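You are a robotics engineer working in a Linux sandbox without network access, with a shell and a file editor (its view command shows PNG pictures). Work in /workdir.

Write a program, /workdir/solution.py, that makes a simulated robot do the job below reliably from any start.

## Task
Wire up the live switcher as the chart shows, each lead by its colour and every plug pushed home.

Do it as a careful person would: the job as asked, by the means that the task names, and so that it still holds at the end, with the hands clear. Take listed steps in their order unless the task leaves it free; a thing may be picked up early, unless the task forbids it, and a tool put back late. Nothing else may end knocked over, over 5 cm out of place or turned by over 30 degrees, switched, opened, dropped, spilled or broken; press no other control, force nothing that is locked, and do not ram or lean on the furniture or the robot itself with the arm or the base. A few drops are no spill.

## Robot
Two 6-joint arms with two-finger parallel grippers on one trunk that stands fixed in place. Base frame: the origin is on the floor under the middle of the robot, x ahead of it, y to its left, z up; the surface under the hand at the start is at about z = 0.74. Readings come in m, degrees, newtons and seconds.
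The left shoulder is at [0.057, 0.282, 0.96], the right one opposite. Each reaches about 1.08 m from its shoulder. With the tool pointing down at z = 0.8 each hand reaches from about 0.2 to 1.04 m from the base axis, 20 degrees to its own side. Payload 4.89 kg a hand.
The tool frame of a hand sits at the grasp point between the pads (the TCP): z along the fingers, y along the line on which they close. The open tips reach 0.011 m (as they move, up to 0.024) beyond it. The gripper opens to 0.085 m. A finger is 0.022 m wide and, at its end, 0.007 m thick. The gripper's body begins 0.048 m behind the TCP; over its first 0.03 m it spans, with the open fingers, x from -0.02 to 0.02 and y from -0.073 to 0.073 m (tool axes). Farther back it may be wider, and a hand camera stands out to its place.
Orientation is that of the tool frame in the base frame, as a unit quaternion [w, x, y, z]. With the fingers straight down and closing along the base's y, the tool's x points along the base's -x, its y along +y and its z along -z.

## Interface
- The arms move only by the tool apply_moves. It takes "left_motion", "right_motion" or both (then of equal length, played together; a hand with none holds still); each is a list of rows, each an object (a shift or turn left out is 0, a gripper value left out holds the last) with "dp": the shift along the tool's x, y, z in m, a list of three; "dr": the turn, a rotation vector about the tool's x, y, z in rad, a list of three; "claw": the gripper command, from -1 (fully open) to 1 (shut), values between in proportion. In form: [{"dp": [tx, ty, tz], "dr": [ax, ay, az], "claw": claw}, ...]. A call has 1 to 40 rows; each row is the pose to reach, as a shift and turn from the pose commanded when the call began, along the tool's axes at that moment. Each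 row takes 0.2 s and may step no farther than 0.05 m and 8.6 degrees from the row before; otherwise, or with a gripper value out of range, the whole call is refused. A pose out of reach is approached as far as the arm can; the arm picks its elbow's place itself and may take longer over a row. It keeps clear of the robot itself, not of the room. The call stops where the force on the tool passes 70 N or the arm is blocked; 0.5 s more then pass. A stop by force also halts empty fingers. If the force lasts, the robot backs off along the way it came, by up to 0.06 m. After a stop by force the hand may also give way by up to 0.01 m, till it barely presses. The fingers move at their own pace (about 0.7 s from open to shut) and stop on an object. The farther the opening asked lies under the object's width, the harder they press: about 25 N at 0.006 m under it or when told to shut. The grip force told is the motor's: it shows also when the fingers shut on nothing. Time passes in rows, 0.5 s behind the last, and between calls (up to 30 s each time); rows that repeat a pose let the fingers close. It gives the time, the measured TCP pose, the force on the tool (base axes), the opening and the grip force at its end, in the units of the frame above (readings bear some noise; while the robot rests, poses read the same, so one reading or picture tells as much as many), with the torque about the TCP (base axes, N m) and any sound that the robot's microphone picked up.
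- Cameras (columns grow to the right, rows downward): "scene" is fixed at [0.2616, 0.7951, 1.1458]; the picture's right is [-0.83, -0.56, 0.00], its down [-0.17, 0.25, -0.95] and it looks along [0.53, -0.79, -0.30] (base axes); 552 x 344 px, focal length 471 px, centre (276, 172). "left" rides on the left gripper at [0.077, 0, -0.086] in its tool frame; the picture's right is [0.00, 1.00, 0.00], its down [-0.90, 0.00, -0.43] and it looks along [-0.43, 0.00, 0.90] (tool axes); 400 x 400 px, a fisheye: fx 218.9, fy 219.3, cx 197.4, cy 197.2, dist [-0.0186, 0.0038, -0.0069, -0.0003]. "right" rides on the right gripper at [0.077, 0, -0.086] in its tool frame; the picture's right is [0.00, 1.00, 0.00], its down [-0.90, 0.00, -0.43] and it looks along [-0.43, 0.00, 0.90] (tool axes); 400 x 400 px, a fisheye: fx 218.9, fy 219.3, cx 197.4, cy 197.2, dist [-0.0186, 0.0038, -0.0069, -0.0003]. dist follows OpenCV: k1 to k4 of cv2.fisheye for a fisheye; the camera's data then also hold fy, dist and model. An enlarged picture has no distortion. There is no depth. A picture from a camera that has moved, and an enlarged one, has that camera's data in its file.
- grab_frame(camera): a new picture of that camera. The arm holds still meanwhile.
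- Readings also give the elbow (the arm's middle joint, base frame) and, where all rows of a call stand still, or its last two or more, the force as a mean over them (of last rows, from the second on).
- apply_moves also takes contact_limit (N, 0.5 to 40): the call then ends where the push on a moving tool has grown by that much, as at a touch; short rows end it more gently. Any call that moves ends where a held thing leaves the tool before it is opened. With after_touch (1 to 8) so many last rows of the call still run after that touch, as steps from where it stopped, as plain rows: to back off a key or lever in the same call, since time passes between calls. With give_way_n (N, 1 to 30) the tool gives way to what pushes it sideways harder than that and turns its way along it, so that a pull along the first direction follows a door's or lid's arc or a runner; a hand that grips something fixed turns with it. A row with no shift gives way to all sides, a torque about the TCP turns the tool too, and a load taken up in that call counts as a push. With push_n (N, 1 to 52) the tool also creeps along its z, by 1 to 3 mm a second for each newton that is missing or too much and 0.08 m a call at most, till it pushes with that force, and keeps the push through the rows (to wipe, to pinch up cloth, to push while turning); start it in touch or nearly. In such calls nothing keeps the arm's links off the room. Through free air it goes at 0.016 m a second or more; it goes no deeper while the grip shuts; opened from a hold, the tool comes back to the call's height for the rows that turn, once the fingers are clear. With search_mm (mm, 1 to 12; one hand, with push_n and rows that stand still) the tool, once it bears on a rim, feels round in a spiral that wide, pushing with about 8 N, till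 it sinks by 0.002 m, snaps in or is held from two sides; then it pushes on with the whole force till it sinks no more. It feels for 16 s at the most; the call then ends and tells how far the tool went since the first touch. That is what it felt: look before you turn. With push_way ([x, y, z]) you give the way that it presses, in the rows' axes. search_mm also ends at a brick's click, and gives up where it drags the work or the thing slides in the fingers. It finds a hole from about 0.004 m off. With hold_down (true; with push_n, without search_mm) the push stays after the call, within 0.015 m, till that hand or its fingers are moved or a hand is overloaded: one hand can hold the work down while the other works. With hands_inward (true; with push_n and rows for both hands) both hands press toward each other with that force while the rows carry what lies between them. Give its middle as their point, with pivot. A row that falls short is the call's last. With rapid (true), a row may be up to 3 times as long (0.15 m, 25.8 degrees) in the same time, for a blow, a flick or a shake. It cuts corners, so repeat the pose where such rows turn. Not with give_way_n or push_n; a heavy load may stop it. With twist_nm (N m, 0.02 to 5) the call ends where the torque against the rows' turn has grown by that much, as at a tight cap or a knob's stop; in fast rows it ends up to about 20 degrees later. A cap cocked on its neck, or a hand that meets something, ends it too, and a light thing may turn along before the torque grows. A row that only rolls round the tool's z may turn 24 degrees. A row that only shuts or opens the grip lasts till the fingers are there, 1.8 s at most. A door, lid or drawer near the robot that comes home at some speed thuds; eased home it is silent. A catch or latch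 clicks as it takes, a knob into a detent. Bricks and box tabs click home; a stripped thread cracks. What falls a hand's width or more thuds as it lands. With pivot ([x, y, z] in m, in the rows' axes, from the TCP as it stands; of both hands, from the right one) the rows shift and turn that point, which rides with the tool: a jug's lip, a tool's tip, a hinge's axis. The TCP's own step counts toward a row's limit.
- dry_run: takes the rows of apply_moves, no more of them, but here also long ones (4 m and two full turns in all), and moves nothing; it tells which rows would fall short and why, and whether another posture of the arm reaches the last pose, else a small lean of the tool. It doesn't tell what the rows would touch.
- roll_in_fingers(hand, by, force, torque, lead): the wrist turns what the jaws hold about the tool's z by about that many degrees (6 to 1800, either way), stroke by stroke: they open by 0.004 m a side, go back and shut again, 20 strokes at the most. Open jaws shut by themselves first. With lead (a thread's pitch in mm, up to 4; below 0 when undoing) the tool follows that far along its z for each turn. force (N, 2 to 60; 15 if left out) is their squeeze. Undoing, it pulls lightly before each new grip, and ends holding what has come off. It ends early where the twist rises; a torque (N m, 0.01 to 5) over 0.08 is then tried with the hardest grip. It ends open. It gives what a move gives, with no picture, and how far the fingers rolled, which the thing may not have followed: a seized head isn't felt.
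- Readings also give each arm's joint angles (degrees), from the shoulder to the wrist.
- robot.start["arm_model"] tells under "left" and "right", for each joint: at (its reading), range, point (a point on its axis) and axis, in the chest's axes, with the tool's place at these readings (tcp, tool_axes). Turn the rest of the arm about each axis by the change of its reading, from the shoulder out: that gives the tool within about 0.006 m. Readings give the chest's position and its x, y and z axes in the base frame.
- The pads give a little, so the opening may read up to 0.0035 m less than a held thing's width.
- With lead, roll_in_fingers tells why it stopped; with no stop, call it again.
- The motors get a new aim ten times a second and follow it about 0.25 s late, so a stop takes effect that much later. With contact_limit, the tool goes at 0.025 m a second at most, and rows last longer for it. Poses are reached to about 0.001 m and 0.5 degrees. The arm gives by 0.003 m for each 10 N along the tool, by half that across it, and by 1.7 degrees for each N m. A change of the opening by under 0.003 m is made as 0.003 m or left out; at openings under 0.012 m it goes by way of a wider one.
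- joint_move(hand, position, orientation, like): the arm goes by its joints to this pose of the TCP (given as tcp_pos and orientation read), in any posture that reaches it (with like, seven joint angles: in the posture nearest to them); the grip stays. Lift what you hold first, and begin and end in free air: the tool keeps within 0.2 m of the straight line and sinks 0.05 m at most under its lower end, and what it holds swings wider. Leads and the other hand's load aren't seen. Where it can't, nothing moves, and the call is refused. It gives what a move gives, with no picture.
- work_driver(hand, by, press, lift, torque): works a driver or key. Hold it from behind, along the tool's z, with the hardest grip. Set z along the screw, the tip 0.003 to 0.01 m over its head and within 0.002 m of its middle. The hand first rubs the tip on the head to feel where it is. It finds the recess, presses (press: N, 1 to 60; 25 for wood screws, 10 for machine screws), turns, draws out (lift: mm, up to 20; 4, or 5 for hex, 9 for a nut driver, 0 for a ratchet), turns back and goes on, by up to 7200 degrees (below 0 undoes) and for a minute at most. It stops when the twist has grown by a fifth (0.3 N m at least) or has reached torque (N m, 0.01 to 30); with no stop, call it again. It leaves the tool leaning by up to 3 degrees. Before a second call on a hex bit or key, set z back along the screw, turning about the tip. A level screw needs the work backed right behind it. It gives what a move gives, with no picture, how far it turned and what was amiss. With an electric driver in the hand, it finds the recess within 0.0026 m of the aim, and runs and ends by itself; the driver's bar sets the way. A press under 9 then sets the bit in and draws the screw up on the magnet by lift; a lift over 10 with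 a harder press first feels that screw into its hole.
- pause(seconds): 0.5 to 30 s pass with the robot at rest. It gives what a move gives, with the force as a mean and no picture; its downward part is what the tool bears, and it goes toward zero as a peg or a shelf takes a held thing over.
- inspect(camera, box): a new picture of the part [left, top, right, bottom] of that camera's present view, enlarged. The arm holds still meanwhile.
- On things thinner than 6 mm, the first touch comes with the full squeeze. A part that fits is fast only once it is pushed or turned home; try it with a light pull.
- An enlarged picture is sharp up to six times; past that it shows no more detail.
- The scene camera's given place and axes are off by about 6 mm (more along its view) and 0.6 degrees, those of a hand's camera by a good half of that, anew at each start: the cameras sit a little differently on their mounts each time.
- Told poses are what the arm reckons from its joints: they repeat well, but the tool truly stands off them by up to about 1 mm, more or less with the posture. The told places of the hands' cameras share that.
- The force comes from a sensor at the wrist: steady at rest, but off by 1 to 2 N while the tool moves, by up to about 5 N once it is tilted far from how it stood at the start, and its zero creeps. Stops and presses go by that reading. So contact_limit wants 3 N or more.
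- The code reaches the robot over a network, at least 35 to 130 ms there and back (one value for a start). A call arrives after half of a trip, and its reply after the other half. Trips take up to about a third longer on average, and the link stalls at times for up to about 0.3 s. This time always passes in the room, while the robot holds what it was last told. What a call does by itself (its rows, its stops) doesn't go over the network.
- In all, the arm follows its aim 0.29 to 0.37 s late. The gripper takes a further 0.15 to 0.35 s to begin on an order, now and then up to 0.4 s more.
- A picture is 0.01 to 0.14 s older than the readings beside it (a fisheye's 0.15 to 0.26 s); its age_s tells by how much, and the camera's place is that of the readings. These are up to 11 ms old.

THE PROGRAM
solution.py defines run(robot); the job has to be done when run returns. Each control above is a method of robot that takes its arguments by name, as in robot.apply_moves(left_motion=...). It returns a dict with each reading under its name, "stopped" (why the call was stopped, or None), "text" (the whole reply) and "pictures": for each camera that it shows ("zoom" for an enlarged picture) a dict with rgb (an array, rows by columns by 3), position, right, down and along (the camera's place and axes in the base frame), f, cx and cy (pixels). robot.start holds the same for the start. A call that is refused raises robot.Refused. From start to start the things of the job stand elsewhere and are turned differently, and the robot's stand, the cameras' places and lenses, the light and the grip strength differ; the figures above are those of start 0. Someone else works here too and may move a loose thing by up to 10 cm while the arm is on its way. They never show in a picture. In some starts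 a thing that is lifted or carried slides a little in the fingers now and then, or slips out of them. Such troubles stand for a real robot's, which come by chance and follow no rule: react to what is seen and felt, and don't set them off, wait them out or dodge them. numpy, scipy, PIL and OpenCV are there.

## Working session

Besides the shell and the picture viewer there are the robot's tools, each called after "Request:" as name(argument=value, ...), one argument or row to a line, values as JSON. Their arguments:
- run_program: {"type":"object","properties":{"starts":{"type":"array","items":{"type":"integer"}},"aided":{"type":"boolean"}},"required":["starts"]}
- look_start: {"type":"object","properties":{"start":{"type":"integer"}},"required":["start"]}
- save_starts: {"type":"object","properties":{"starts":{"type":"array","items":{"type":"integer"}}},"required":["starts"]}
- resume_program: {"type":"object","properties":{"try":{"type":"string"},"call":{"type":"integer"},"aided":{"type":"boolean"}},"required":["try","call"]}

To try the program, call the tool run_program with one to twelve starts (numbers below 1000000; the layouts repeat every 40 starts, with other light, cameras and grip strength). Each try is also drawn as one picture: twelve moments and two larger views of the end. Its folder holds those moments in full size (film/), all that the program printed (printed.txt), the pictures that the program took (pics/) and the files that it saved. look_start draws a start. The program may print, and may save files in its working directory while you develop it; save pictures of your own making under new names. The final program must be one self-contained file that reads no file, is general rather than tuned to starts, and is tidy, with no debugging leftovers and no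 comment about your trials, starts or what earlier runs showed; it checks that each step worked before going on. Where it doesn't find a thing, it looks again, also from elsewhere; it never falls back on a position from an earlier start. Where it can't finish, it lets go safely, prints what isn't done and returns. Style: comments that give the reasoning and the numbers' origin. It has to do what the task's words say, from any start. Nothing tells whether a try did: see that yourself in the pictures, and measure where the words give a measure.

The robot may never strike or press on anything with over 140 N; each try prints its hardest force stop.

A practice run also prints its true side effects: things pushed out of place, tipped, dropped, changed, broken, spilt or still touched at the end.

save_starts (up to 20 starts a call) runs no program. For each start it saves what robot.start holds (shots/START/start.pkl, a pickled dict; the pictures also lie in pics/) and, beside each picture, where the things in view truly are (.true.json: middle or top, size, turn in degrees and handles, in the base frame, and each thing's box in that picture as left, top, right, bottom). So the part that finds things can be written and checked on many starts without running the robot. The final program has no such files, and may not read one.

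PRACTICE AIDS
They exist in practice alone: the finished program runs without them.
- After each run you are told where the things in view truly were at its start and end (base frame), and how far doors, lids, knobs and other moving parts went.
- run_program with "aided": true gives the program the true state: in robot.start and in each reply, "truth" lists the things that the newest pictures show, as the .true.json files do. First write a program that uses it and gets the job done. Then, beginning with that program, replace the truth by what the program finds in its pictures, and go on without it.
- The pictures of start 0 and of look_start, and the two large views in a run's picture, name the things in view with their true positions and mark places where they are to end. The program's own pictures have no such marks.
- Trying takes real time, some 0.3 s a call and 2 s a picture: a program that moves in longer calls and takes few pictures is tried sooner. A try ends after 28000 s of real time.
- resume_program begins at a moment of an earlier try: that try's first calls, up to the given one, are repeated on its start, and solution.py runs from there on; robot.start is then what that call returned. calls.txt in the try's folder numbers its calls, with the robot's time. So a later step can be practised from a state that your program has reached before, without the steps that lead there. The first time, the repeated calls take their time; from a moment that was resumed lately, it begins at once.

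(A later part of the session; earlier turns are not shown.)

```bash
cd /workdir && ls && wc -l src/*.py && cat src/60_job.py
```

```text
build.py
data.py
dbg.py
dev
e1.py
e2.py
e40.py
e41.py
ed.py
g1.py
lib0.py
log.txt
mont.py
off.pkl
patches.pkl
pick_views.py
pics
runs
scan_caught.py
shots
sm.py
sol_dev.py
solution.py
solution_033.py
src
src_016
src_022
src_027
src_032
src_old
start0
sv.py
t1.py
t10.py
t11.py
t12.py
t13.py
t14.py
t15.py
t16.py
t17.py
t18.py
t19.py
t2.py
t20.py
t21.py
t22.py
t23.py
t24.py
t25.py
t3.py
t4.py
t5.py
t6.py
t7.py
t8.py
t9.py
v
   10 src/00_head.py
  169 src/10_geom.py
  272 src/20_things.py
   66 src/30_sockets.py
   82 src/40_reading.py
  103 src/50_hand.py
  656 src/60_job.py
 1358 total


# ---------------------------------------------------------------- the job

TIP_REACH = 0.0238      # of the fingertips beyond the TCP, with the jaws 0.03 m open or less
LEAN = 15               # keeps the wrist back from the devices and shows plug and hole together
PLAY = 0.012            # of the open jaws round a plug: the gap to the next plug takes finger and half of this
CARRY_HEIGHT = 0.09     # of the TCP above the desk: the fingertips pass over plugged plugs
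MOST_YAW = 115          # degrees that the wrist turns to either side with the fingers down
MOST_TROUBLES = 24      # three new attempts for each of the eight plugs


@dataclass
class Socket:
    name: str
    kind: Kind
    pose: Pose
    half_width: float   # of the piece of face that belongs to it
    plugged: bool = False   # a plug sticks in it
    latched: bool = False   # and was heard to snap home


def hand_points(opening):
    """The outside of fingers, body and camera in the tool's frame, as told and as pictures show it."""
    back = np.array([0, 0.01, 0.02, 0.03, 0.0375, 0.045, 0.051, 0.07, 0.087, 0.11, 0.15, 0.25])
    wide = np.r_[opening / 2 + np.array([7, 9, 11, 14, 16, 30, 32]) / 1000, 0.058, 0.064, 0.06, 0.045, 0.045]
    deep = np.interp(back, [0.0375, 0.05, 0.09, 0.11], [0.011, 0.02, 0.02, 0.04])
    corners = grid([-1, 0, 1], [-1, -0.7, -0.4, 0.4, 0.7, 1], [0.0]).reshape(-1, 3)
    points = [corners * [x, y, 0] + [0, 0, TIP_REACH - z] for x, y, z in zip(deep, wide, back)]
    return np.vstack([*points, 0.022 * grid([-1, 1], [-1, 1], [-1, 1]).reshape(-1, 3) + [0.077, 0, -0.086]])


def gripping(place, yaw, lean=LEAN, tips_at=DESK):
    """The tool's pose with `place` (x, y) between the fingertips, their lowest edge at `tips_at`."""
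    axes = tool_axes(yaw, lean)
    tcp = np.array([place[0], place[1], 0.0]) - (TIP_REACH - 0.003) * axes[:, 2]
    tcp[2] = tips_at + TIP_REACH * np.cos(np.radians(lean)) + 0.009 * np.sin(np.radians(abs(lean)))
    return Pose(tcp, axes)


def before_socket(socket, grasped):
    """The tool's pose with a held plug's tip 0.03 m before a socket."""
    return socket.pose * Pose([-0.03 - socket.kind.nose, 0, 0]) * grasped.inverse()


class Job:
    def __init__(self, robot):
        self.hands = [Hand(robot, "left"), Hand(robot, "right")]
        self.sockets = {}           # by the name that the chart uses
        self.leads = {}             # colour: the names of its two sockets
        self.loose = []             # (pose, kind) of the plugs on the desk, as last seen
        self.tries = Counter()      # by socket name
        self.slid = Counter()       # by socket name: how far its device has gone under the pushes
        self.failed_holds = []      # places where a cord couldn't be taken

    # ------------------------------------------------------------ getting about

    def hand_for(self, y):
        return self.hands[0 if y > 0 else 1]

    @property
    def middle(self):
        """The middle of the switcher's row of sockets."""
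        return np.mean([s.pose.p for s in self.sockets.values() if s.name not in DEVICES], 0)

    def home(self, hand):
        """High and to its own side, with half of the desk in view and the other hand's way free."""
        return Pose([self.middle[0] - 0.14, self.middle[1] + 0.25 * hand.outward, DESK + 0.22], tool_axes(0, LEAN))

    def route(self, start, target, height):
        """Up, back from the devices by half a hand's width, along them, and in and down again."""
        lane = min((socket.pose.p[0] for socket in self.sockets.values()), default=np.inf) - 0.07
        high = [Pose(np.maximum(pose.p, [-np.inf, -np.inf, DESK + height]), pose.R) for pose in (start, target)]
        back = [Pose(np.minimum(pose.p, [lane, np.inf, np.inf]), pose.R) for pose in high]
        return high[0], *back, high[1], target

    def travel(self, hand, target, opening=FULL_OPENING):
        """Takes an empty hand to a pose, with the other one out of its way."""
        other = self.hands[hand is self.hands[0]]
        if (other.pose.p[1] - target.p[1]) * other.outward < 0.3:
            aside = Pose([0.6, target.p[1] + 0.36 * other.outward, DESK + 0.24], tool_axes(0, LEAN))
            other.go(*self.route(other.pose, aside, 0.11))
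        hand.go(*self.route(hand.pose, target, 0.11), opening=opening)

    def obstacles(self):
        """Boxes that reach down to the desk: (pose, from x, to x, half width, top)."""
        for socket in self.sockets.values():
            # The cases end 0.033 m above their sockets; what stands on them keeps back from their edges.
            yield socket.pose, 0, 1, socket.half_width, 0.033
            if socket.name in DEVICES:
                yield socket.pose, 0.03, 1, socket.half_width - 0.02, 1
            if socket.plugged:      # the plug, and its cord for as far as that stands out stiffly
                yield socket.pose, -socket.kind.length - BOOT, 0, socket.kind.width / 2, socket.kind.height / 2
                yield socket.pose, -socket.kind.length - 0.045, 0, 0, CORD / 2

    def room_for(self, tool, opening, also=()):
        """The hand's least distance from the obstacles, on its way straight down to here."""
        points, room = tool(hand_points(opening)), np.inf
        for pose, front, back, half_width, top in [*self.obstacles(), *also]:
            x, y, z = pose.inverse()(points).T
            room = min(room, np.max([front - x, x - back, np.abs(y) - half_width, z - top], 0).min())
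        return room

    # ------------------------------------------------------------ looking the job over

    def calibrate(self, hand):
        """Finds how the camera sits on its mount, and what the desk's colour is to it."""
        best = 0.0
        for y in (0.25, 0.35, 0.18):        # a cord behind a pad spoils its outline, so other places follow
            hand.go(Pose([0.64, y * hand.outward, DESK + 0.12], tool_axes(0, 0)), opening=FULL_OPENING)
            view = hand.look(hand.pose.p, 0.055)
            offset, share = camera_offset(view, hand.pose, hand.gap)
            if share > best:
                best, hand.camera_shift = share, hand.camera_shift + offset
                patch = grid(np.arange(0.69, 0.78, 0.003), hand.pose.p[1] + np.arange(-0.05, 0.05, 0.003), [DESK])
                hand.desk_colour = np.median(view.look_up(view.rgb, patch).reshape(-1, 3), 0)
            if share > 0.6:
                return
        if best < 0.3:
            raise Trouble(f"the {hand.side} camera doesn't show its fingers clearly")

    def sockets_in_view(self, hand, found):
        """Adds the labelled holes ahead of a hand to `found` as (label, round, pose)."""
        view = hand.look([hand.pose.p[0] + 0.18, hand.pose.p[1], DESK + 0.05], 0.2)
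        for contrast, place, kind in socket_spots(view)[:14]:
            # Print on a device's top seems to stand in a wedge behind its hole.
            known = any(behind > -0.02 and abs(aside) < 0.02 + 0.7 * max(behind - 0.02, 0)
                        for behind, aside, _ in (place - pose.p for _, _, pose in found))
            if known or contrast < 0.2:
                continue
            close = hand.look(place, 0.05)
            guess = Pose(place, turn("z", face_yaw(close, place)))
            fits = {kind: fit_socket(close, kind, guess, 0.003) for kind in ([JACK] if kind.round else [HDMI, USB])}
            kind = max(fits, key=lambda kind: fits[kind][1])
            pose, share = fits[kind]
            # From near, a hole has a contrast of about 1; a plug's tip or a shadow has under 0.3.
            if share > 0.7 and hole_contrast(close, kind, pose.p, pose.yaw).min() > 0.35:
                label = read_label(close, pose)
                if label:
                    found.append((label, kind.round, pose))

    def name_sockets(self, found):
        """Holes that stand in a row are the switcher's; a lone one belongs to a small device."""
        for label, is_round, pose in found:
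            in_row = any(0 < np.linalg.norm(other.p - pose.p) < 1.5 * SOCKET_PITCH for _, _, other in found)
            if in_row and label in PORTS and PORTS[label].round == is_round:
                yield Socket("SWITCHER " + label, PORTS[label], pose, 0.026)
            for name, (kind, word, width) in DEVICES.items():
                if not in_row and word == label and kind.round == is_round:
                    yield Socket(name, kind, pose, width / 2)

    def find_sockets(self):
        """Looks along the row of devices, from other places again until every socket is known."""
        plugged = {name: socket for name, socket in self.sockets.items() if socket.plugged}
        found = [(None, None, socket.pose) for socket in plugged.values()]
        # One look takes in 0.3 m of the row. Later rounds look between the first ones, and from farther back.
        for x, sideways in ((0.68, (0.12, 0.38)), (0.70, (0.0, 0.25, 0.5)), (0.60, (0.06, 0.31, 0.56))):
            for hand in self.hands:
                for y in sideways:
                    self.travel(hand, Pose([x, y * hand.outward, DESK + 0.18], tool_axes(0, 38)))
                    self.sockets_in_view(hand, found)
            named = {socket.name: socket for socket in self.name_sockets(found)} | plugged
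            self.sockets |= named
            if len(named) == len(PORTS) + len(DEVICES):
                return
        if all(name in DEVICES for name in self.sockets):
            raise Trouble("the switcher wasn't found")

    def read_chart(self):
        """The chart stands behind the switcher: a row is a device, a coloured bar and a port.

        The microphone's neck may stand before some boxes; those are read from farther aside.
        """
        board, devices, ports = Pose(self.middle + [0.25, 0.04, 0.1], turn("y", 30)), {}, {}   # it leans back
        # The boxes' middles lie 0.12 m to either side of the bar's, and a little higher.
        columns = ((devices, 0.12, DEVICES), (ports, -0.12, ["SWITCHER " + port for port in PORTS]))
        for aside in (-0.03, -0.18, -0.32, 0.1, 0.34):
            hand, eye = self.hands[aside < 0], self.middle + [-0.12, aside, 0.25]
            self.travel(hand, Pose(eye, tool_axes(np.degrees(np.arctan2(0.04 - aside, 0.45)), 60)))
            view = hand.look(board.p, 0.28)
            for colour, (texts, offset, phrases) in itertools.product(HUES, columns):
                if not texts.get(colour):
                    box = chart_bar(view, board, colour) * Pose([0, offset, 0.01])
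                    texts[colour] = read_box(hand.look(box.p, 0.115), box, colour, phrases)
            if all(devices.values()) and all(ports.values()):
                break
        for colour in filter(ports.get, HUES):
            kind = PORTS[ports[colour].removeprefix("SWITCHER ")]
            # A box that stayed hidden can only name a device that takes this plug and has no other row.
            names = [devices[colour]] if devices[colour] else set(DEVICES) - set(devices.values())
            fitting = [name for name in names if DEVICES[name][0] is kind]
            if len(fitting) == 1:
                self.leads[colour] = (fitting[0], ports[colour])
                print(f"chart: {fitting[0]} - {colour} - {ports[colour]}")

    # ------------------------------------------------------------ choosing what to do next

    def ends(self, colour):
        """A lead's sockets, from right to left; none until both have been found."""
        ends = [self.sockets.get(name) for name in self.leads[colour]]
        return sorted(ends, key=lambda socket: socket.pose.p[1]) if all(ends) else []

    def open_ends(self, colour):
        return [socket for socket in self.ends(colour) if not socket.plugged]

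    @property
    def unfinished(self):
        return [colour for colour in self.leads if self.open_ends(colour)]

    def on_free_desk(self, place):
        """Before or between the devices; colours elsewhere belong to the chart, the keys or the room."""
        local = [(socket.pose.inverse()(place), socket.half_width) for socket in self.sockets.values()]
        return -0.26 < place[0] - self.middle[0] < 0.15 and all(x < 0 or abs(y) > half for (x, y, _), half in local)

    def survey(self):
        """The loose plugs by colour. Where one is missing, the fingers may hide it: look from elsewhere."""
        lying = {colour: [] for colour in self.unfinished}

        def missing(colour):
            return len(lying[colour]) < len(self.open_ends(colour))

        for hand in self.hands:
            self.travel(hand, self.home(hand))
        for ahead, outward in ((0, 0), (0.03, 0.13), (-0.06, -0.1)):
            for hand in self.hands:
                if not any(map(missing, lying)):
                    return lying
                if outward:
                    self.travel(hand, self.home(hand).shifted([ahead, outward * hand.outward, 0]))
                view = hand.look_around()
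                for colour in filter(missing, lying):
                    kind = self.ends(colour)[0].kind
                    # Beyond a hand's own half of the desk its view is too slanting to place a plug well.
                    places = [place for place in plug_spots(view, colour, kind)
                              if abs(place[1] - hand.pose.p[1]) < 0.28 and self.on_free_desk(place)]
                    for place in places[:4]:
                        if missing(colour) and all(np.linalg.norm(place - plug.p) > 0.025 for plug in lying[colour]):
                            plug, share = find_plug(hand.look(place, 0.05), colour, kind, place)
                            if share > 0.55:
                                lying[colour].append(plug)
        return lying

    def span(self, colour):
        return self.ends(colour)[-1].pose.p[1] - self.ends(colour)[0].pose.p[1]

    def pair_up(self, lying):
        """(colour, socket, plug) for each open socket, with no lead crossing itself; None for an unseen plug."""
        for colour, plugs in lying.items():
            ends = self.open_ends(colour)
            plugs = sorted(plugs, key=lambda plug: plug.p[1]) + [None] * (len(ends) - len(plugs))
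            if plugs[0] and not plugs[-1] and plugs[0].p[1] > ends[0].pose.p[1] + self.span(colour) / 2:
                plugs.reverse()
            yield from ((colour, socket, plug) for socket, plug in zip(ends, plugs))

    def choose(self, pairs):
< truncated lines 324-454 >
...  place, (spot, tool) = self.free_place(view, colour, socket), self.cord_hold(view, colour, near)
        self.travel(hand, tool.shifted(0.085 * UP), 0.02)
        try:
            spot, tool = self.cord_hold(hand.look(spot.p, 0.06), colour, near)
            hand.go(tool.shifted(0.085 * UP))
            self.pinch(hand, tool, CORD, more=0.004)        # the boot may be between the pads
        except Trouble:
            self.failed_holds.append(spot.p)
            raise
        # An unseen plug is taken to lie under something, a little farther along the cord.
        plug = Pose(plug.p, turn("z", plug.yaw)) if plug else spot * Pose([0.05, 0, 0])
        # The cord keeps its bend, so the plug goes with the hand as if it were held: over the plugged
        # cords to its place, and turned toward the devices as far as the wrist goes.
        spin = np.clip(spot.yaw - plug.yaw, -MOST_YAW, MOST_YAW) - spot.yaw
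        grasped, start = plug.inverse() * hand.pose, plug([-back, 0, 0])
        path = [Pose(start + share * (place - start) + lift * UP, turn("z", plug.yaw + share**2 * spin)) * grasped
                for share, lift in ((0, 0.015), (0.15, 0.06), (0.5, 0.06), (0.8, 0.06), (1, 0.06), (1, 0.008))]
        hand.move(*path, pace=0.01, contact_limit=5)        # a cord that gets taut ends it early
        self.lay_down(hand)

    def let_go(self, hand):
        """Opens only so far that the fingers stay clear of the next plug, and lifts the hand."""
        if hand.shut:       # a bent cord needs more, or it stays wedged between the pads
            hand.grip(0.036 if hand.gap < 2 * CORD else hand.gap + 0.011)
        above = hand.pose.shifted([-0.015, 0, 0.065])
        hand.move(hand.pose.shifted([-0.002, 0, 0.008]))        # off whatever the fingers bear on
        if not hand.move(above, pace=0.02, contact_limit=4):    # something still hangs on a finger
            hand.grip(min(hand.gap + 0.02, FULL_OPENING))
            hand.move(above, pace=0.02, contact_limit=6)

    def lay_down(self, hand):
        """Puts what a hand holds on the desk, away from the devices, and lifts the hand clear."""
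        if hand.shut and hand.gap > 0.002 and hand.pose.p[2] > DESK + 0.035:
            faces = [s.pose.p[0] for s in self.sockets.values() if abs(s.pose.p[1] - hand.pose.p[1]) < 0.12]
            back = max(hand.pose.p[0] + 0.11 - min(faces, default=np.inf), 0)
            hand.move(hand.pose.shifted([-back, 0, 0]), pace=0.01, contact_limit=8)
            down = DESK + TIP_REACH + 0.003 - hand.pose.p[2]
            hand.move(hand.pose.shifted(down * UP), pace=0.005, contact_limit=4)
        if hand.pose.p[2] < DESK + 0.1 or hand.shut:
            self.let_go(hand)

    # ------------------------------------------------------------ plugging in

    def sight(self, hand, colour, socket, grasped):
        """Finds plug and hole in one picture; gives the plug's pose in the tool's frame.

        The hole shows only in the slit between the fingers, so the hand steps aside if it isn't there.
        """
        kind, start = socket.kind, hand.pose
        for aside in (0, 0.006, -0.006):
            if aside:
                hand.carry(start.shifted(aside * socket.pose.R[:, 1]))
            view = hand.look(hand.pose(grasped([0.02, 0, 0])), 0.04)
            held, share = held_plug(view, colour, kind, hand.pose, grasped)
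            # A plug that sits squarely shows over three quarters of its outline; a poorer fit makes a poor aim.
            if share < (0.45 if self.last_resort(socket) else 0.68) or hand.gap < kind.width - 0.004:
                raise Trouble(f"the {colour} plug doesn't sit squarely between the fingers")
            pose, share = fit_socket(view, kind, socket.pose, 0.007 + abs(aside))
            if share > 0.55:
                socket.pose = pose
                return held
        raise Trouble(f"the socket {socket.name} isn't where it was")

    def line_up(self, hand, colour, socket, grasped):
        """Sets the plug straight before its hole.

        Gives the tool's pose with the tip in the hole's mouth, and the plug's pose in the tool's frame.
        """
        kind = socket.kind
        for _ in range(3):
            held = self.sight(hand, colour, socket, grasped)
            way, mouth = socket.pose.R[:, 0], socket.pose * Pose([-kind.nose, 0, 0]) * held.inverse()
            if self.room_for(mouth.shifted(kind.tip * way), kind.width) < -0.004:
                raise Trouble(f"the {colour} plug sits so that the hand would meet a device")
            before = mouth.shifted(-0.022 * way)        # from nearer, the plug hides the hole
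            distance, angle = gap_between(hand.pose, before)
            if distance < 0.003 and angle < 2.5:
                break
            hand.carry(before)
        return mouth, held

    def touch(self, hand, mouth, way):
        """Brings the tip against what is before it; gives how much farther than expected that is."""
        hand.move(mouth.shifted(-0.007 * way), pace=0.005, contact_limit=4)
        hand.move(mouth.shifted(-0.005 * way), contact_limit=4)     # anew from rest, for the last 0.5 mm
        hand.move(mouth.shifted(0.012 * way), pace=0.001, contact_limit=3)
        return (hand.pose.p - mouth.p) @ way - 0.0015               # the arm gives by that much till it stops

    def sticks(self, hand, way):
        """A light pull tells whether a held plug's tip is in; a harder one would drag the device along."""
        hand.press(1, way)
        return not hand.move(hand.pose.shifted(-0.01 * way), pace=0.001, contact_limit=5)

    def push_home(self, hand, socket, held):
        """Pushes until the latch snaps or nothing gives; a light device may first slide back to its rail."""
        way, kind = socket.pose.R[:, 0], socket.kind
        hand.heard -= {"snap"}
        for force in (20, 26, 32, 32, 32, 32):      # push fits take 30 N at most
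            before = hand.pose.p
            hand.press(force, way)
            if "snap" in hand.heard or (force > 30 and (hand.pose.p - before) @ way < 0.001):
                break
        plug, snapped = hand.pose * held, "snap" in hand.heard
        socket.plugged = snapped or self.sticks(hand, way)
        # The plug tells where the face is now, and the rail has squared a device that slid.
        # Without a snap, a plug is home only if it was so before and has come as deep again.
        face = plug([kind.length / 2 if socket.plugged else kind.nose, 0, 0])
        deeper = (face - socket.pose.p) @ way
        socket.latched = snapped or (socket.latched and socket.plugged and deeper > -0.003)
        if deeper < 0 and not socket.latched:
            return
        slid = abs(deeper) > 0.006 and socket.name in DEVICES       # more than the pads give
        self.slid[socket.name] += slid * deeper
        socket.pose = Pose([*face[:2], DESK + SOCKET_HEIGHT], np.eye(3) if slid else socket.pose.R)
        if socket.latched and self.slid[socket.name] > 0.04:        # nothing may end 0.05 m out of place
            self.draw_back(hand, socket, way)

    def draw_back(self, hand, socket, way):
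        """Draws a device back to where it stood by its plug, whose latch holds more than that takes."""
        hand.press(1, way)
        before = hand.pose
        hand.move(before.shifted(-self.slid.pop(socket.name) * way), pace=0.002, contact_limit=15)
        socket.pose = socket.pose.shifted(hand.pose.p - before.p)

    def insert(self, hand, colour, socket, grasped):
        """Carries a held plug to its socket and pushes it home, with another aim after each miss."""
        hand.carry(*self.route(hand.pose, before_socket(socket, grasped), CARRY_HEIGHT))
        # The hole takes a tip that is 1.5 mm off, so these aims leave no gap between them.
        for aside, up in ((0, 0), (0, -0.002), (0, 0.002), (0.002, 0), (-0.002, 0)):
            mouth, held = self.line_up(hand, colour, socket, grasped)
            way, across, _ = socket.pose.R.T
            # The face is felt beside the hole, where the tip can't slip in. The hole is where the line
            # of sight to it, which falls by about 1 in 2, meets that face.
            farther = self.touch(hand, mouth.shifted(0.005 * across), way)
            socket.pose = socket.pose.shifted(farther * way)
            self.touch(hand, mouth.shifted(farther * way + aside * across + (up - 0.45 * farther) * UP), way)
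            self.push_home(hand, socket, held)
            if socket.plugged:
                self.let_go(hand)
                return
            hand.carry(hand.pose.shifted(-(socket.kind.tip + 0.01) * way))
        raise Trouble(f"the {colour} plug didn't go into {socket.name}")

    def plug_next(self):
        """Surveys the desk anew, since each cord moves its neighbours, and deals with one plug."""
        pairs = list(self.pair_up(self.survey()))
        self.loose = [(plug, socket.kind) for _, socket, plug in pairs if plug]
        colour, socket, plug = self.choose(pairs)
        self.loose = [(other, kind) for other, kind in self.loose if other is not plug]
        hand = self.hand_for(np.mean([pose.p[1] for pose in (socket.pose, plug) if pose]))
        kind = socket.kind
        self.tries[socket.name] += 1
        # After two failures with a plug as it lies, it gets a new place.
        if not (plug and self.plan_grasp(plug, kind) and self.tries[socket.name] % 3):
            self.pull_clear(hand, colour, socket, plug)
            return
        grasped, deep = self.pick(hand, colour, kind, plug)
        if not self.lift_free(hand, colour, socket, grasped):
            self.pull_clear(hand, colour, socket, plug, back=kind.length + kind.tip + 0.01)
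        elif not deep and not self.last_resort(socket):     # held by its top, it would tip under the push
            self.set_aside(hand, colour, socket, grasped)
        else:
            self.insert(hand, colour, socket, grasped)
            if not socket.latched:      # it has slid in the fingers, so it needs a new grip
                self.check(colour, socket)

    @property
    def popped(self):
        """A plug pops when it is pulled out of its latch."""
        return any("pop" in hand.heard for hand in self.hands)

    def check(self, colour, socket):
        """Looks whether a plug is still in, and seats it again if it is unlatched, proud or askew."""
        hand, kind = self.hand_for(socket.pose.p[1]), socket.kind
        seat = socket.pose * Pose([-kind.length / 2, 0, 0])
        for aside in (0.0, 0.04):
            self.travel(hand, gripping(seat([-0.02, aside, 0]), seat.yaw, tips_at=DESK + 0.11), kind.width + PLAY)
            view = hand.look(seat.p, 0.055)
            plug, share = max((find_plug(view, colour, kind, seat([-out, 0, 0]), seat.yaw + np.array([-10, 0, 10]))
                               for out in ([0] if socket.latched else [0, 0.02])), key=lambda fit: fit[1])
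            if share > 0.55:
                break
        else:
            if not socket.latched or fit_socket(view, kind, socket.pose, 0.012)[1] > 0.6:
                socket.plugged = socket.latched = False
            return
        yaw = face_yaw(view, socket.pose.p)
        # A seated plug is seen within 0.002 m and 2 degrees of where it was left.
        if not socket.latched or seat.inverse()(plug.p)[0] < -0.002 or abs(plug.yaw - yaw) > 5:
            socket.pose = Pose(socket.pose.p, turn("z", yaw))
            self.reseat(hand, colour, socket, plug)

    def reseat(self, hand, colour, socket, plug):
        """Squares a plug about its tip and pushes it home; a jammed one is drawn out and put in anew."""
        kind, way = socket.kind, socket.pose.R[:, 0]
        front = [*plug([kind.length / 2, 0, 0])[:2], DESK + SOCKET_HEIGHT]
        square = Pose(front, socket.pose.R) * Pose([-kind.length / 2, 0, 0])
        tool = gripping(square([-0.003, 0, 0]), square.yaw, tips_at=square.p[2] - kind.height / 2)
        round_it = tool.shifted((plug.p - square.p) * [1, 1, 0])
        hand.carry(round_it.shifted(0.05 * UP), round_it)
        hand.move(tool, pace=0.002, contact_limit=8)
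        hand.grip(0)
        held = hand.pose.inverse() * square
        self.push_home(hand, socket, held)
        if socket.plugged and not socket.latched:
            hand.move(hand.pose.shifted(-0.012 * way), pace=0.001, contact_limit=15)
            socket.plugged = self.sticks(hand, way)
            if socket.plugged:      # the device came along, or the plug is only half out
                self.push_home(hand, socket, held)
        if socket.plugged:
            self.let_go(hand)
        else:
            hand.carry(hand.pose.shifted(-kind.tip * way))
            self.insert(hand, colour, socket, held)

    # ------------------------------------------------------------ the whole

    def wire_up(self):
        """Plugs in what is still open and checks it all; after a trouble it looks the devices over anew."""
        troubled = False
        for _ in range(2 * len(self.leads) + MOST_TROUBLES):
            try:
                if troubled:    # a device may have been moved
                    self.find_sockets()
                    troubled = False
                if self.unfinished and not self.popped:
                    self.plug_next()
                    continue
                for hand in self.hands:
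                    hand.heard.clear()
                for colour in self.leads:
                    for socket in self.ends(colour):
                        if socket.plugged:
                            self.check(colour, socket)
                if not self.unfinished and not self.popped:
                    return
            except Trouble as trouble:
                print("once more, as", trouble)
                troubled = True
                for hand in self.hands:
                    self.lay_down(hand)

    def work(self):
        for hand in self.hands:
            self.calibrate(hand)
        for _ in range(2):      # what wasn't found or read the first time gets a second round
            self.find_sockets()
            self.read_chart()
            self.wire_up()
            if not self.left_undone():
                break
        for hand in self.hands:
            self.travel(hand, self.home(hand))

    def left_undone(self):
        unread = [f"the {colour} lead, whose row wasn't read" for colour in HUES if colour not in self.leads]
        return unread + [f"the {colour} plug at {name}" for colour, names in self.leads.items() for name in names
                         if not (name in self.sockets and self.sockets[name].latched)]


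def run(robot):
    job = Job(robot)
    try:
        job.work()
    except Trouble as trouble:
        print("giving up, as", trouble)
        for hand in job.hands:
            with suppress(Trouble):
                job.lay_down(hand)
    undone = job.left_undone()
    print("not done: " + "; ".join(undone) if undone else "done: every plug is home")
```

```bash
cd /workdir && sed -n 255,400p src/60_job.py
```

```text
    def choose(self, pairs):
        """The pair to do next. The weights, in metres of way, only rank the reasons against each other."""
        def out_of_reach():
            return {socket.name for _, socket, plug in pairs if plug and not self.plan_grasp(plug, socket.kind)}

        def cost(pair):
            colour, socket, plug = pair
            socket.plugged = True
            buried = out_of_reach() - stuck - {socket.name}
            socket.plugged = False
            other_stuck = bool(stuck & set(self.leads[colour])) and socket.name not in stuck
            return ((np.linalg.norm(plug.p - socket.pose.p) if plug else 0.4)
                    + 2 * self.span(colour)             # long leads then pass round the short ones' loops
                    + 0.7 * len(buried)                 # plugs that would end up under this one
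                    # A stiff cord pushes its other plug along, which does harm in the crowd at the switcher.
                    + 1.0 * (socket.name in DEVICES)
                    + 1.8 * other_stuck                 # drawing a plug clear is easier with both ends loose
                    + 0.15 * self.tries[socket.name])

        stuck = out_of_reach()
        return min(pairs, key=cost)

    # ------------------------------------------------------------ taking and moving a plug

    def plan_hand(self, place, yaw, opening):
        """The tool's pose with its fingers on the desk round a place, or None if it has no room there."""
        # Loose plugs are known exactly and give way, so they need no margin.
        neighbours = [(plug, 0.005 - kind.length / 2, kind.length / 2 - 0.005, kind.width / 2 - 0.005, 0)
                      for plug, kind in self.loose if np.linalg.norm((plug.p - place)[:2]) > 0.01]
        tools = (gripping(place, yaw, lean) for lean in (LEAN, 25, 35) if abs(yaw) < MOST_YAW)
        return next((tool for tool in tools if self.room_for(tool, opening, neighbours) > 0.004), None)

    def plan_grasp(self, plug, kind):
        return self.plan_hand(plug([-0.002, 0, 0]), plug.yaw, kind.width + PLAY)

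    def last_resort(self, socket):
        """After three failures at a socket, a doubtful grip is tried rather than refused."""
        return self.tries[socket.name] > 3

    def pinch(self, hand, tool, width, more=0.002):
        """Feels for the desk, and shuts the jaws just above it on a thing of this width.

        Gives False if the fingers stood on a cord, and so hold only the thing's top.
        """
        hand.carry(tool.shifted(0.04 * UP))
        hand.move(tool.shifted(-0.003 * UP), pace=0.005, contact_limit=4)
        short = hand.pose.p[2] - tool.p[2]
        if short > CORD + 0.0015:
            raise Trouble(f"the fingers met something {short:.3f} m above the desk")
        hand.move(tool.shifted((short + 0.0012) * UP))
        hand.grip(0)
        if not -0.0035 < hand.gap - width < more:      # the pads give, so the opening reads short
            raise Trouble(f"the jaws shut to {hand.gap:.4f} m instead of {width:.4f} m")
        return short < CORD - 0.0015

    def pick(self, hand, colour, kind, plug):
        """Takes hold of a lying plug; gives its pose in the tool's frame, and whether the grip is deep."""
        self.travel(hand, self.plan_grasp(plug, kind).shifted(0.085 * UP), kind.width + PLAY)
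        plug, share = find_plug(hand.look(plug.p, 0.055), colour, kind, plug.p)
        tool = self.plan_grasp(plug, kind)
        if share < 0.5:
            raise Trouble(f"the {colour} plug isn't where it was")
        if tool is None:
            raise Trouble(f"there is no room for the fingers round the {colour} plug")
        deep = self.pinch(hand, tool, kind.width)
        # Shutting has centred the plug and lined it up with the pads.
        held = hand.pose.inverse() * plug
        tipped = np.degrees(np.arctan2(held.R[2, 0], -held.R[0, 0]))
        return Pose(held.p * [1, 0, 1], turn("y", tipped) @ np.diag([-1.0, 1.0, -1.0])), deep

    def lift_free(self, hand, colour, socket, grasped):
        """Lifts a held plug. If another cord comes up on it, puts it back and gives False.

        Such a cord would be carried to the socket and prise its own plug out.
        """
        lying = hand.pose
        hand.carry(Pose([*lying.p[:2], DESK + CARRY_HEIGHT], lying.R))
        view = hand.look(hand.pose(grasped([0.01, 0, 0])), 0.04)
        if covered_length(view, colour, socket.kind, hand.pose * grasped) < CORD / 2 or self.last_resort(socket):
            return True
        hand.move(lying, pace=0.005, contact_limit=4)
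        self.let_go(hand)
        return False

    def cord_hold(self, view, colour, near):
        """The stretch of a lying cord nearest to a place that a hand has room for, and the tool's pose there."""
        def cost(spot, crowding):
            failures = sum(np.linalg.norm(spot.p - place) < 0.02 for place in self.failed_holds)
            return np.linalg.norm(spot.p - near) + crowding + 0.1 * failures, spot

        plugged = [socket.pose.p for socket in self.ends(colour) if socket.plugged]
        # The open fingers span 0.034 m; failing that, no other cord may be between the pads.
        options = [cost(spot, crowding) for clear, crowding in ((0.034, 0), (0.018, 0.15))
                   for spot in cord_spots(view, colour, clear)]
        for _, spot in sorted(options, key=lambda option: option[0]):
            # Near a plugged end the cord hangs in the air.
            if self.on_free_desk(spot.p) and all(np.linalg.norm(spot.p - p) > 0.11 for p in plugged):
                tool = self.plan_hand(spot.p, spot.yaw, 0.02)
                if tool:
                    return spot, tool
        raise Trouble(f"the {colour} cord can't be taken either")

    def free_place(self, view, colour, socket):
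        """A place on the desk before a socket with room for the hand and the least of other leads round it."""
        others = other_leads(view, colour)
        patch = grid(np.arange(-0.03, 0.03, 0.001), np.arange(-0.025, 0.025, 0.001), [0.0])

        def cost(offset):
            place = socket.pose(offset + [-0.085, 0, socket.kind.height / 2 - SOCKET_HEIGHT])
            cramped = not self.plan_grasp(Pose(place), socket.kind)
            return cramped + view.look_up(others, place + patch).mean() + 0.7 * np.linalg.norm(offset), place

        offsets = grid([0, -0.02, -0.04, -0.06], np.arange(-0.045, 0.05, 0.015), [0.0]).reshape(-1, 3)
        return min(map(cost, offsets), key=lambda option: option[0])[1]

    def set_aside(self, hand, colour, socket, grasped):
        """Puts a held plug down at a free place, where it can be taken better."""
        hand.carry(*self.route(hand.pose, before_socket(socket, grasped), CARRY_HEIGHT)[:-1])
        down = Pose(self.free_place(hand.look_around(), colour, socket)) * grasped.inverse()
        hand.carry(Pose([*down.p[:2], hand.pose.p[2]], down.R))
        hand.move(down.shifted(0.001 * UP), pace=0.005, contact_limit=4)
        self.let_go(hand)

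    def pull_clear(self, hand, colour, socket, plug, back=0.0):
        """Brings a plug that is hidden or can't be taken to a free place, by its cord.

        It is first drawn `back` by so much, out from under what lies on it.
        """
        near = plug([-socket.kind.length / 2 - BOOT - 0.013, 0, 0]) if plug else socket.pose.p
        self.travel(hand, Pose([self.middle[0] - 0.14, near[1], DESK + 0.22], tool_axes(0, LEAN)))
        view = hand.look_around()
        place, (spot, tool) = self.free_place(view, colour, socket), self.cord_hold(view, colour, near)
        self.travel(hand, tool.shifted(0.085 * UP), 0.02)
        try:
            spot, tool = self.cord_hold(hand.look(spot.p, 0.06), colour, near)
            hand.go(tool.shifted(0.085 * UP))
            self.pinch(hand, tool, CORD, more=0.004)        # the boot may be between the pads
        except Trouble:
            self.failed_holds.append(spot.p)
            raise
        # An unseen plug is taken to lie under something, a little farther along the cord.
        plug = Pose(plug.p, turn("z", plug.yaw)) if plug else spot * Pose([0.05, 0, 0])
        # The cord keeps its bend, so the plug goes with the hand as if it were held: over the plugged
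        # cords to its place, and turned toward the devices as far as the wrist goes.
        spin = np.clip(spot.yaw - plug.yaw, -MOST_YAW, MOST_YAW) - spot.yaw
        grasped, start = plug.inverse() * hand.pose, plug([-back, 0, 0])
```

```bash
cd /workdir && cat src/00_head.py src/10_geom.py src/50_hand.py
```

```text
"""Wires up the live switcher as its chart shows.

The hands' cameras find the sockets and read their labels and the chart. Then, one plug at a time,
the desk is surveyed, a plug is taken from above, plug and hole are sighted in one picture, the face
is felt for, and the plug is pushed until its latch snaps. In the end every plug is looked at again.

The cameras give no depth, so things are placed by their known sizes and heights. Lengths are in
metres, angles in degrees unless they are spreads of a fit, and all poses are in the base frame
unless it says otherwise.
"""
import itertools
import re
from collections import Counter
from contextlib import suppress
from dataclasses import dataclass

import cv2
import numpy as np
from scipy import ndimage
from scipy.spatial.transform import Rotation

UP = np.array([0.0, 0.0, 1.0])


# ---------------------------------------------------------------- geometry

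def turn(axis, degrees):
    return Rotation.from_euler(axis, degrees, degrees=True).as_matrix()


def tool_axes(yaw, lean):
    """Fingers down and closing across `yaw`, their tips swung ahead by `lean`."""
    return turn("z", yaw) @ turn("y", -lean) @ np.diag([-1.0, 1.0, -1.0])


class Pose:
    """A frame: origin p, axes in the columns of R."""

    def __init__(self, p, R=np.eye(3)):
        self.p, self.R = np.array(p, float), np.array(R, float)

    def __call__(self, points):
        return np.asarray(points) @ self.R.T + self.p

    def __mul__(self, other):
        return Pose(self(other.p), self.R @ other.R)

    def inverse(self):
        return Pose(-self.R.T @ self.p, self.R.T)

    def shifted(self, by):
        return Pose(self.p + by, self.R)

    def nudged(self, six):
        """Shifted and turned along its own axes."""
        return self * Pose(six[:3], Rotation.from_rotvec(six[3:6]).as_matrix())

    @property
    def yaw(self):
        return np.degrees(np.arctan2(self.R[1, 0], self.R[0, 0]))


def gap_between(a, b):
    """Distance (m) and angle (degrees) from one pose to another."""
    return np.linalg.norm(a.p - b.p), np.degrees(Rotation.from_matrix(a.R.T @ b.R).magnitude())


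def grid(*ranges):
    """All combinations of the given coordinates; the last axis holds the point."""
    return np.stack(np.meshgrid(*ranges, indexing="ij"), -1).squeeze()


class View:
    """A picture with its camera. `shift` corrects the told place of the camera."""

    def __init__(self, picture, shift=0.0, desk_colour=None):
        self.rgb, self.desk_colour = picture["rgb"].astype(np.float32), desk_colour
        self.place = np.array(picture["position"]) + shift
        self.axes = np.array([picture[k] for k in ("right", "down", "along")])
        self.focal = np.array([picture["f"], picture.get("fy", picture["f"])])
        self.centre = np.array([picture["cx"], picture["cy"]]) - 0.5    # pixel middles are whole
        self.dist = picture["dist"] if picture.get("model") == "fisheye" else None

    @property
    def pose(self):
        return Pose(self.place, Rotation.from_matrix(self.axes.T).as_matrix())

    def project(self, points):
        seen = (np.asarray(points) - self.place) @ self.axes.T
        if self.dist is None:
            return self.centre + self.focal * seen[..., :2] / np.maximum(seen[..., 2:], 1e-3)
        radius = np.linalg.norm(seen[..., :2], axis=-1, keepdims=True) + 1e-9
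        angle = np.arctan2(radius, seen[..., 2:])
        bent = angle * (1 + sum(k * angle ** (2 * i + 2) for i, k in enumerate(self.dist)))
        return self.centre + self.focal * seen[..., :2] * bent / radius

    def scale(self, point):
        """Pixels per metre at a point."""
        return self.focal[0] / ((point - self.place) @ self.axes[2])

    def shows(self, pixels):
        return np.all((pixels >= 0) & (pixels <= np.array(self.rgb.shape[1::-1]) - 1), axis=-1)

    def look_up(self, image, points):
        return sample(image, self.project(points))


def sample(image, pixels):
    """Bilinear values at pixel positions; the border's value outside the image."""
    where = [pixels[..., 1], pixels[..., 0]]
    if image.ndim == 2:
        return ndimage.map_coordinates(image, where, order=1, mode="nearest")
    return np.stack([sample(image[..., c], pixels) for c in range(image.shape[2])], -1)


def blur(image, sigma):
    return cv2.GaussianBlur(image, (0, 0), sigma)


# ---------------------------------------------------------------- fitting outlines

def edge_offsets(image, pixels, normals, reach):
    """Where along each normal the image falls most steeply, and by how much it falls."""
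    steps = np.arange(-reach - 3, reach + 3.01, 0.5)
    tangents = normals[:, ::-1] * [1, -1]
    line = pixels[:, None] + steps[:, None] * normals[:, None]
    profile = np.mean([sample(image, line + k * tangents[:, None]) for k in (-1.5, 0, 1.5)], 0)
    slope = -ndimage.gaussian_filter1d(profile, 2.0, axis=1, order=1, mode="nearest")
    # Of two like edges the one nearer to the expected place wins.
    best = 6 + np.argmax((slope * (1 - 0.4 * (steps / (reach + 3)) ** 2))[:, 6:-6], axis=1)
    rows = np.arange(len(pixels))
    before, at, after = (slope[rows, best + k] for k in (-1, 0, 1))
    between = np.clip(0.5 * (after - before) / np.maximum(2 * at - before - after, 1e-9), -1, 1)
    fall = profile[rows, best - 6] - profile[rows, best + 6]
    return steps[best] + 0.5 * between, np.where((at >= before) & (at >= after), fall, 0)


def fit_pose(view, image, outline, guess, spread, reaches, least_fall):
    """Moves a model until its outline lies on the edges in `image`.

    `outline(view, pose)` gives points of the model and the picture directions in which the image
    should fall there. `spread` is how far the guess may be off, in the model's own axes (3 x m,
    3 x rad); `reaches` (m) are the shrinking distances within which edges are sought. Gives the
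    pose and the share of the outline that lies on an edge.
    """
    scale, x, share = view.scale(guess.p), np.zeros(6), 0.0
    for reach in reaches:
        points, normals = outline(view, guess.nudged(x))
        pixels = view.project(guess.nudged(x)(points))
        offsets, fall = edge_offsets(image, pixels, normals, max(reach * scale, 2.0))
        good = (fall > least_fall) & view.shows(pixels)
        if good.sum() < 8:
            return guess.nudged(x), 0.0
        edges = pixels + offsets[:, None] * normals

        def misses(six):
            return np.sum((view.project(guess.nudged(six)(points)) - edges) * normals, 1)[good]

        tolerance = max(reach * scale / 4, 0.6)
        slopes = np.stack([(misses(x + d) - misses(x)) / 1e-5 for d in 1e-5 * np.eye(6)], 1)
        for _ in range(5):
            miss = misses(x)
            # Neighbouring points err alike, so each counts as if it were three tolerances unsure.
            weight = 1 / (1 + (miss / tolerance) ** 2) ** 2 / (3 * tolerance) ** 2
            prior = 1 / np.square(spread)
            x = x - np.linalg.solve(slopes.T * weight @ slopes + np.diag(prior),
                                    slopes.T @ (weight * miss) + prior * x)
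        share = np.sum(np.abs(misses(x)) < max(1.2, 0.0004 * scale)) / len(points)
    return guess.nudged(x), share


def along_segments(view, pose, starts, ends, spacing):
    """Points on line segments of a model, with their directions turned a quarter in the picture."""
    points, normals = [], []
    for a, b, along in zip(starts, ends, view.project(pose(ends)) - view.project(pose(starts))):
        count = max(1, round(np.linalg.norm(b - a) / spacing))
        points.append(a + (np.arange(count)[:, None] + 0.5) / count * (b - a))
        normals.append(np.tile([along[1], -along[0]] / (np.linalg.norm(along) + 1e-9), (count, 1)))
    return np.vstack(points), np.vstack(normals)


# ---------------------------------------------------------------- a hand with its camera

FULL_OPENING = 0.085


class Trouble(Exception):
    """A step did not work; the message says what was seen or felt."""


class Hand:
    def __init__(self, robot, side):
        self.robot, self.side = robot, side
        self.outward = 1 if side == "left" else -1
        self.shut, self.heard = False, set()
        self.take(robot.start)
        # The start's picture and pose tell where any point falls in this camera at any later pose.
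        self.lens, self.lens_pose = View(robot.start["pictures"][side]), self.pose
        self.camera_shift, self.desk_colour = np.zeros(3), None

    def take(self, reply):
        w, x, y, z = reply[self.side + "_orientation"]
        self.pose = Pose(reply[self.side + "_tcp_pos"], Rotation.from_quat([x, y, z, w]).as_matrix())
        self.gap, self.stopped = reply[self.side + "_finger_gap"], reply.get("stopped")
        for sounds in re.findall(r"heard:(.*)", reply.get("text", "")):
            self.heard.update(re.findall(r"\w+", sounds))

    def call(self, control, **arguments):
        try:
            return getattr(self.robot, control)(**arguments)
        except self.robot.Refused as refusal:
            raise Trouble(f"{control} was refused: {refusal}") from refusal

    def play(self, rows, **options):
        self.take(self.call("apply_moves", **{self.side + "_motion": rows}, **options))
        return not self.stopped

    def claw(self, opening):
        self.shut = opening == 0
        return {"claw": 1 - 2 * opening / FULL_OPENING}

    def grip(self, opening):
        self.play([self.claw(opening)] * 3)

    def press(self, force, way):
        self.play([{}] * 10, push_n=force, push_way=(self.pose.R.T @ way).tolist())

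    def move(self, *targets, opening=None, pace=0.035, **options):
        """Straight lines through the poses, `pace` metres a row; False if it was stopped."""
        path = [self.pose]
        for target in targets:
            start = path[-1]
            distance, angle = gap_between(start, target)
            spin = Rotation.from_matrix(start.R.T @ target.R).as_rotvec()
            count = int(max(distance / pace, angle / 7)) + 1        # a row may turn 8.6 degrees
            path += [Pose(start.p + share * (target.p - start.p),
                          start.R @ Rotation.from_rotvec(share * spin).as_matrix())
                     for share in np.arange(1, count + 1) / count]
        grip = {} if opening is None else self.claw(opening)
        for first in range(1, len(path), 37):                       # a call takes 40 rows
            steps = [self.pose.inverse() * pose for pose in path[first:first + 37]]
            rows = [{"dp": step.p.tolist(), "dr": Rotation.from_matrix(step.R).as_rotvec().tolist(), **grip}
                    for step in steps]
            if not self.play(rows + rows[-1:] * 3, **options):      # the repeats let the arm settle
                return False
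        return True

    def go(self, *targets, **options):
        """A move through what should be free air."""
        if not self.move(*targets, **options):
            raise Trouble(f"the {self.side} hand was {self.stopped.split(';')[0]}")
        if gap_between(self.pose, targets[-1])[0] > 0.002:
            self.take(self.call("pause", seconds=0.6))
            self.move(targets[-1], **options)
        distance, angle = gap_between(self.pose, targets[-1])
        if distance > 0.008 or angle > 4:
            raise Trouble(f"the {self.side} hand fell short by {distance:.3f} m and {angle:.0f} degrees")

    def carry(self, *targets):
        """Slowly, and stopping before a caught cord drags a device along; the lightest goes at 6 N."""
        self.go(*targets, pace=0.01, contact_limit=6)

    def picture(self, control, name, **options):
        """A picture taken at rest: a fisheye's is 0.2 s older than the place told with it."""
        for _ in range(3):
            before = self.pose
            picture = self.call(control, camera=self.side, **options)["pictures"][name]
            self.pose = View(picture).pose * self.lens.pose.inverse() * self.lens_pose
            if gap_between(before, self.pose)[0] < 0.0004:
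                break
        return View(picture, self.pose.R @ self.camera_shift, self.desk_colour)

    def look_around(self):
        return self.picture("grab_frame", self.side)

    def look(self, point, radius):
        """An enlarged picture of what lies within `radius` of a point."""
        point = (self.lens_pose * self.pose.inverse())(point - self.pose.R @ self.camera_shift)
        half = np.clip(self.lens.focal[0] * radius / np.linalg.norm(point - self.lens.place), 22, 130)
        middle = np.clip(self.lens.project(point), half, np.array(self.lens.rgb.shape[1::-1]) - half)
        box = np.round(np.r_[middle - half, middle + half]).astype(int)
        return self.picture("inspect", "zoom", box=box.tolist())
```

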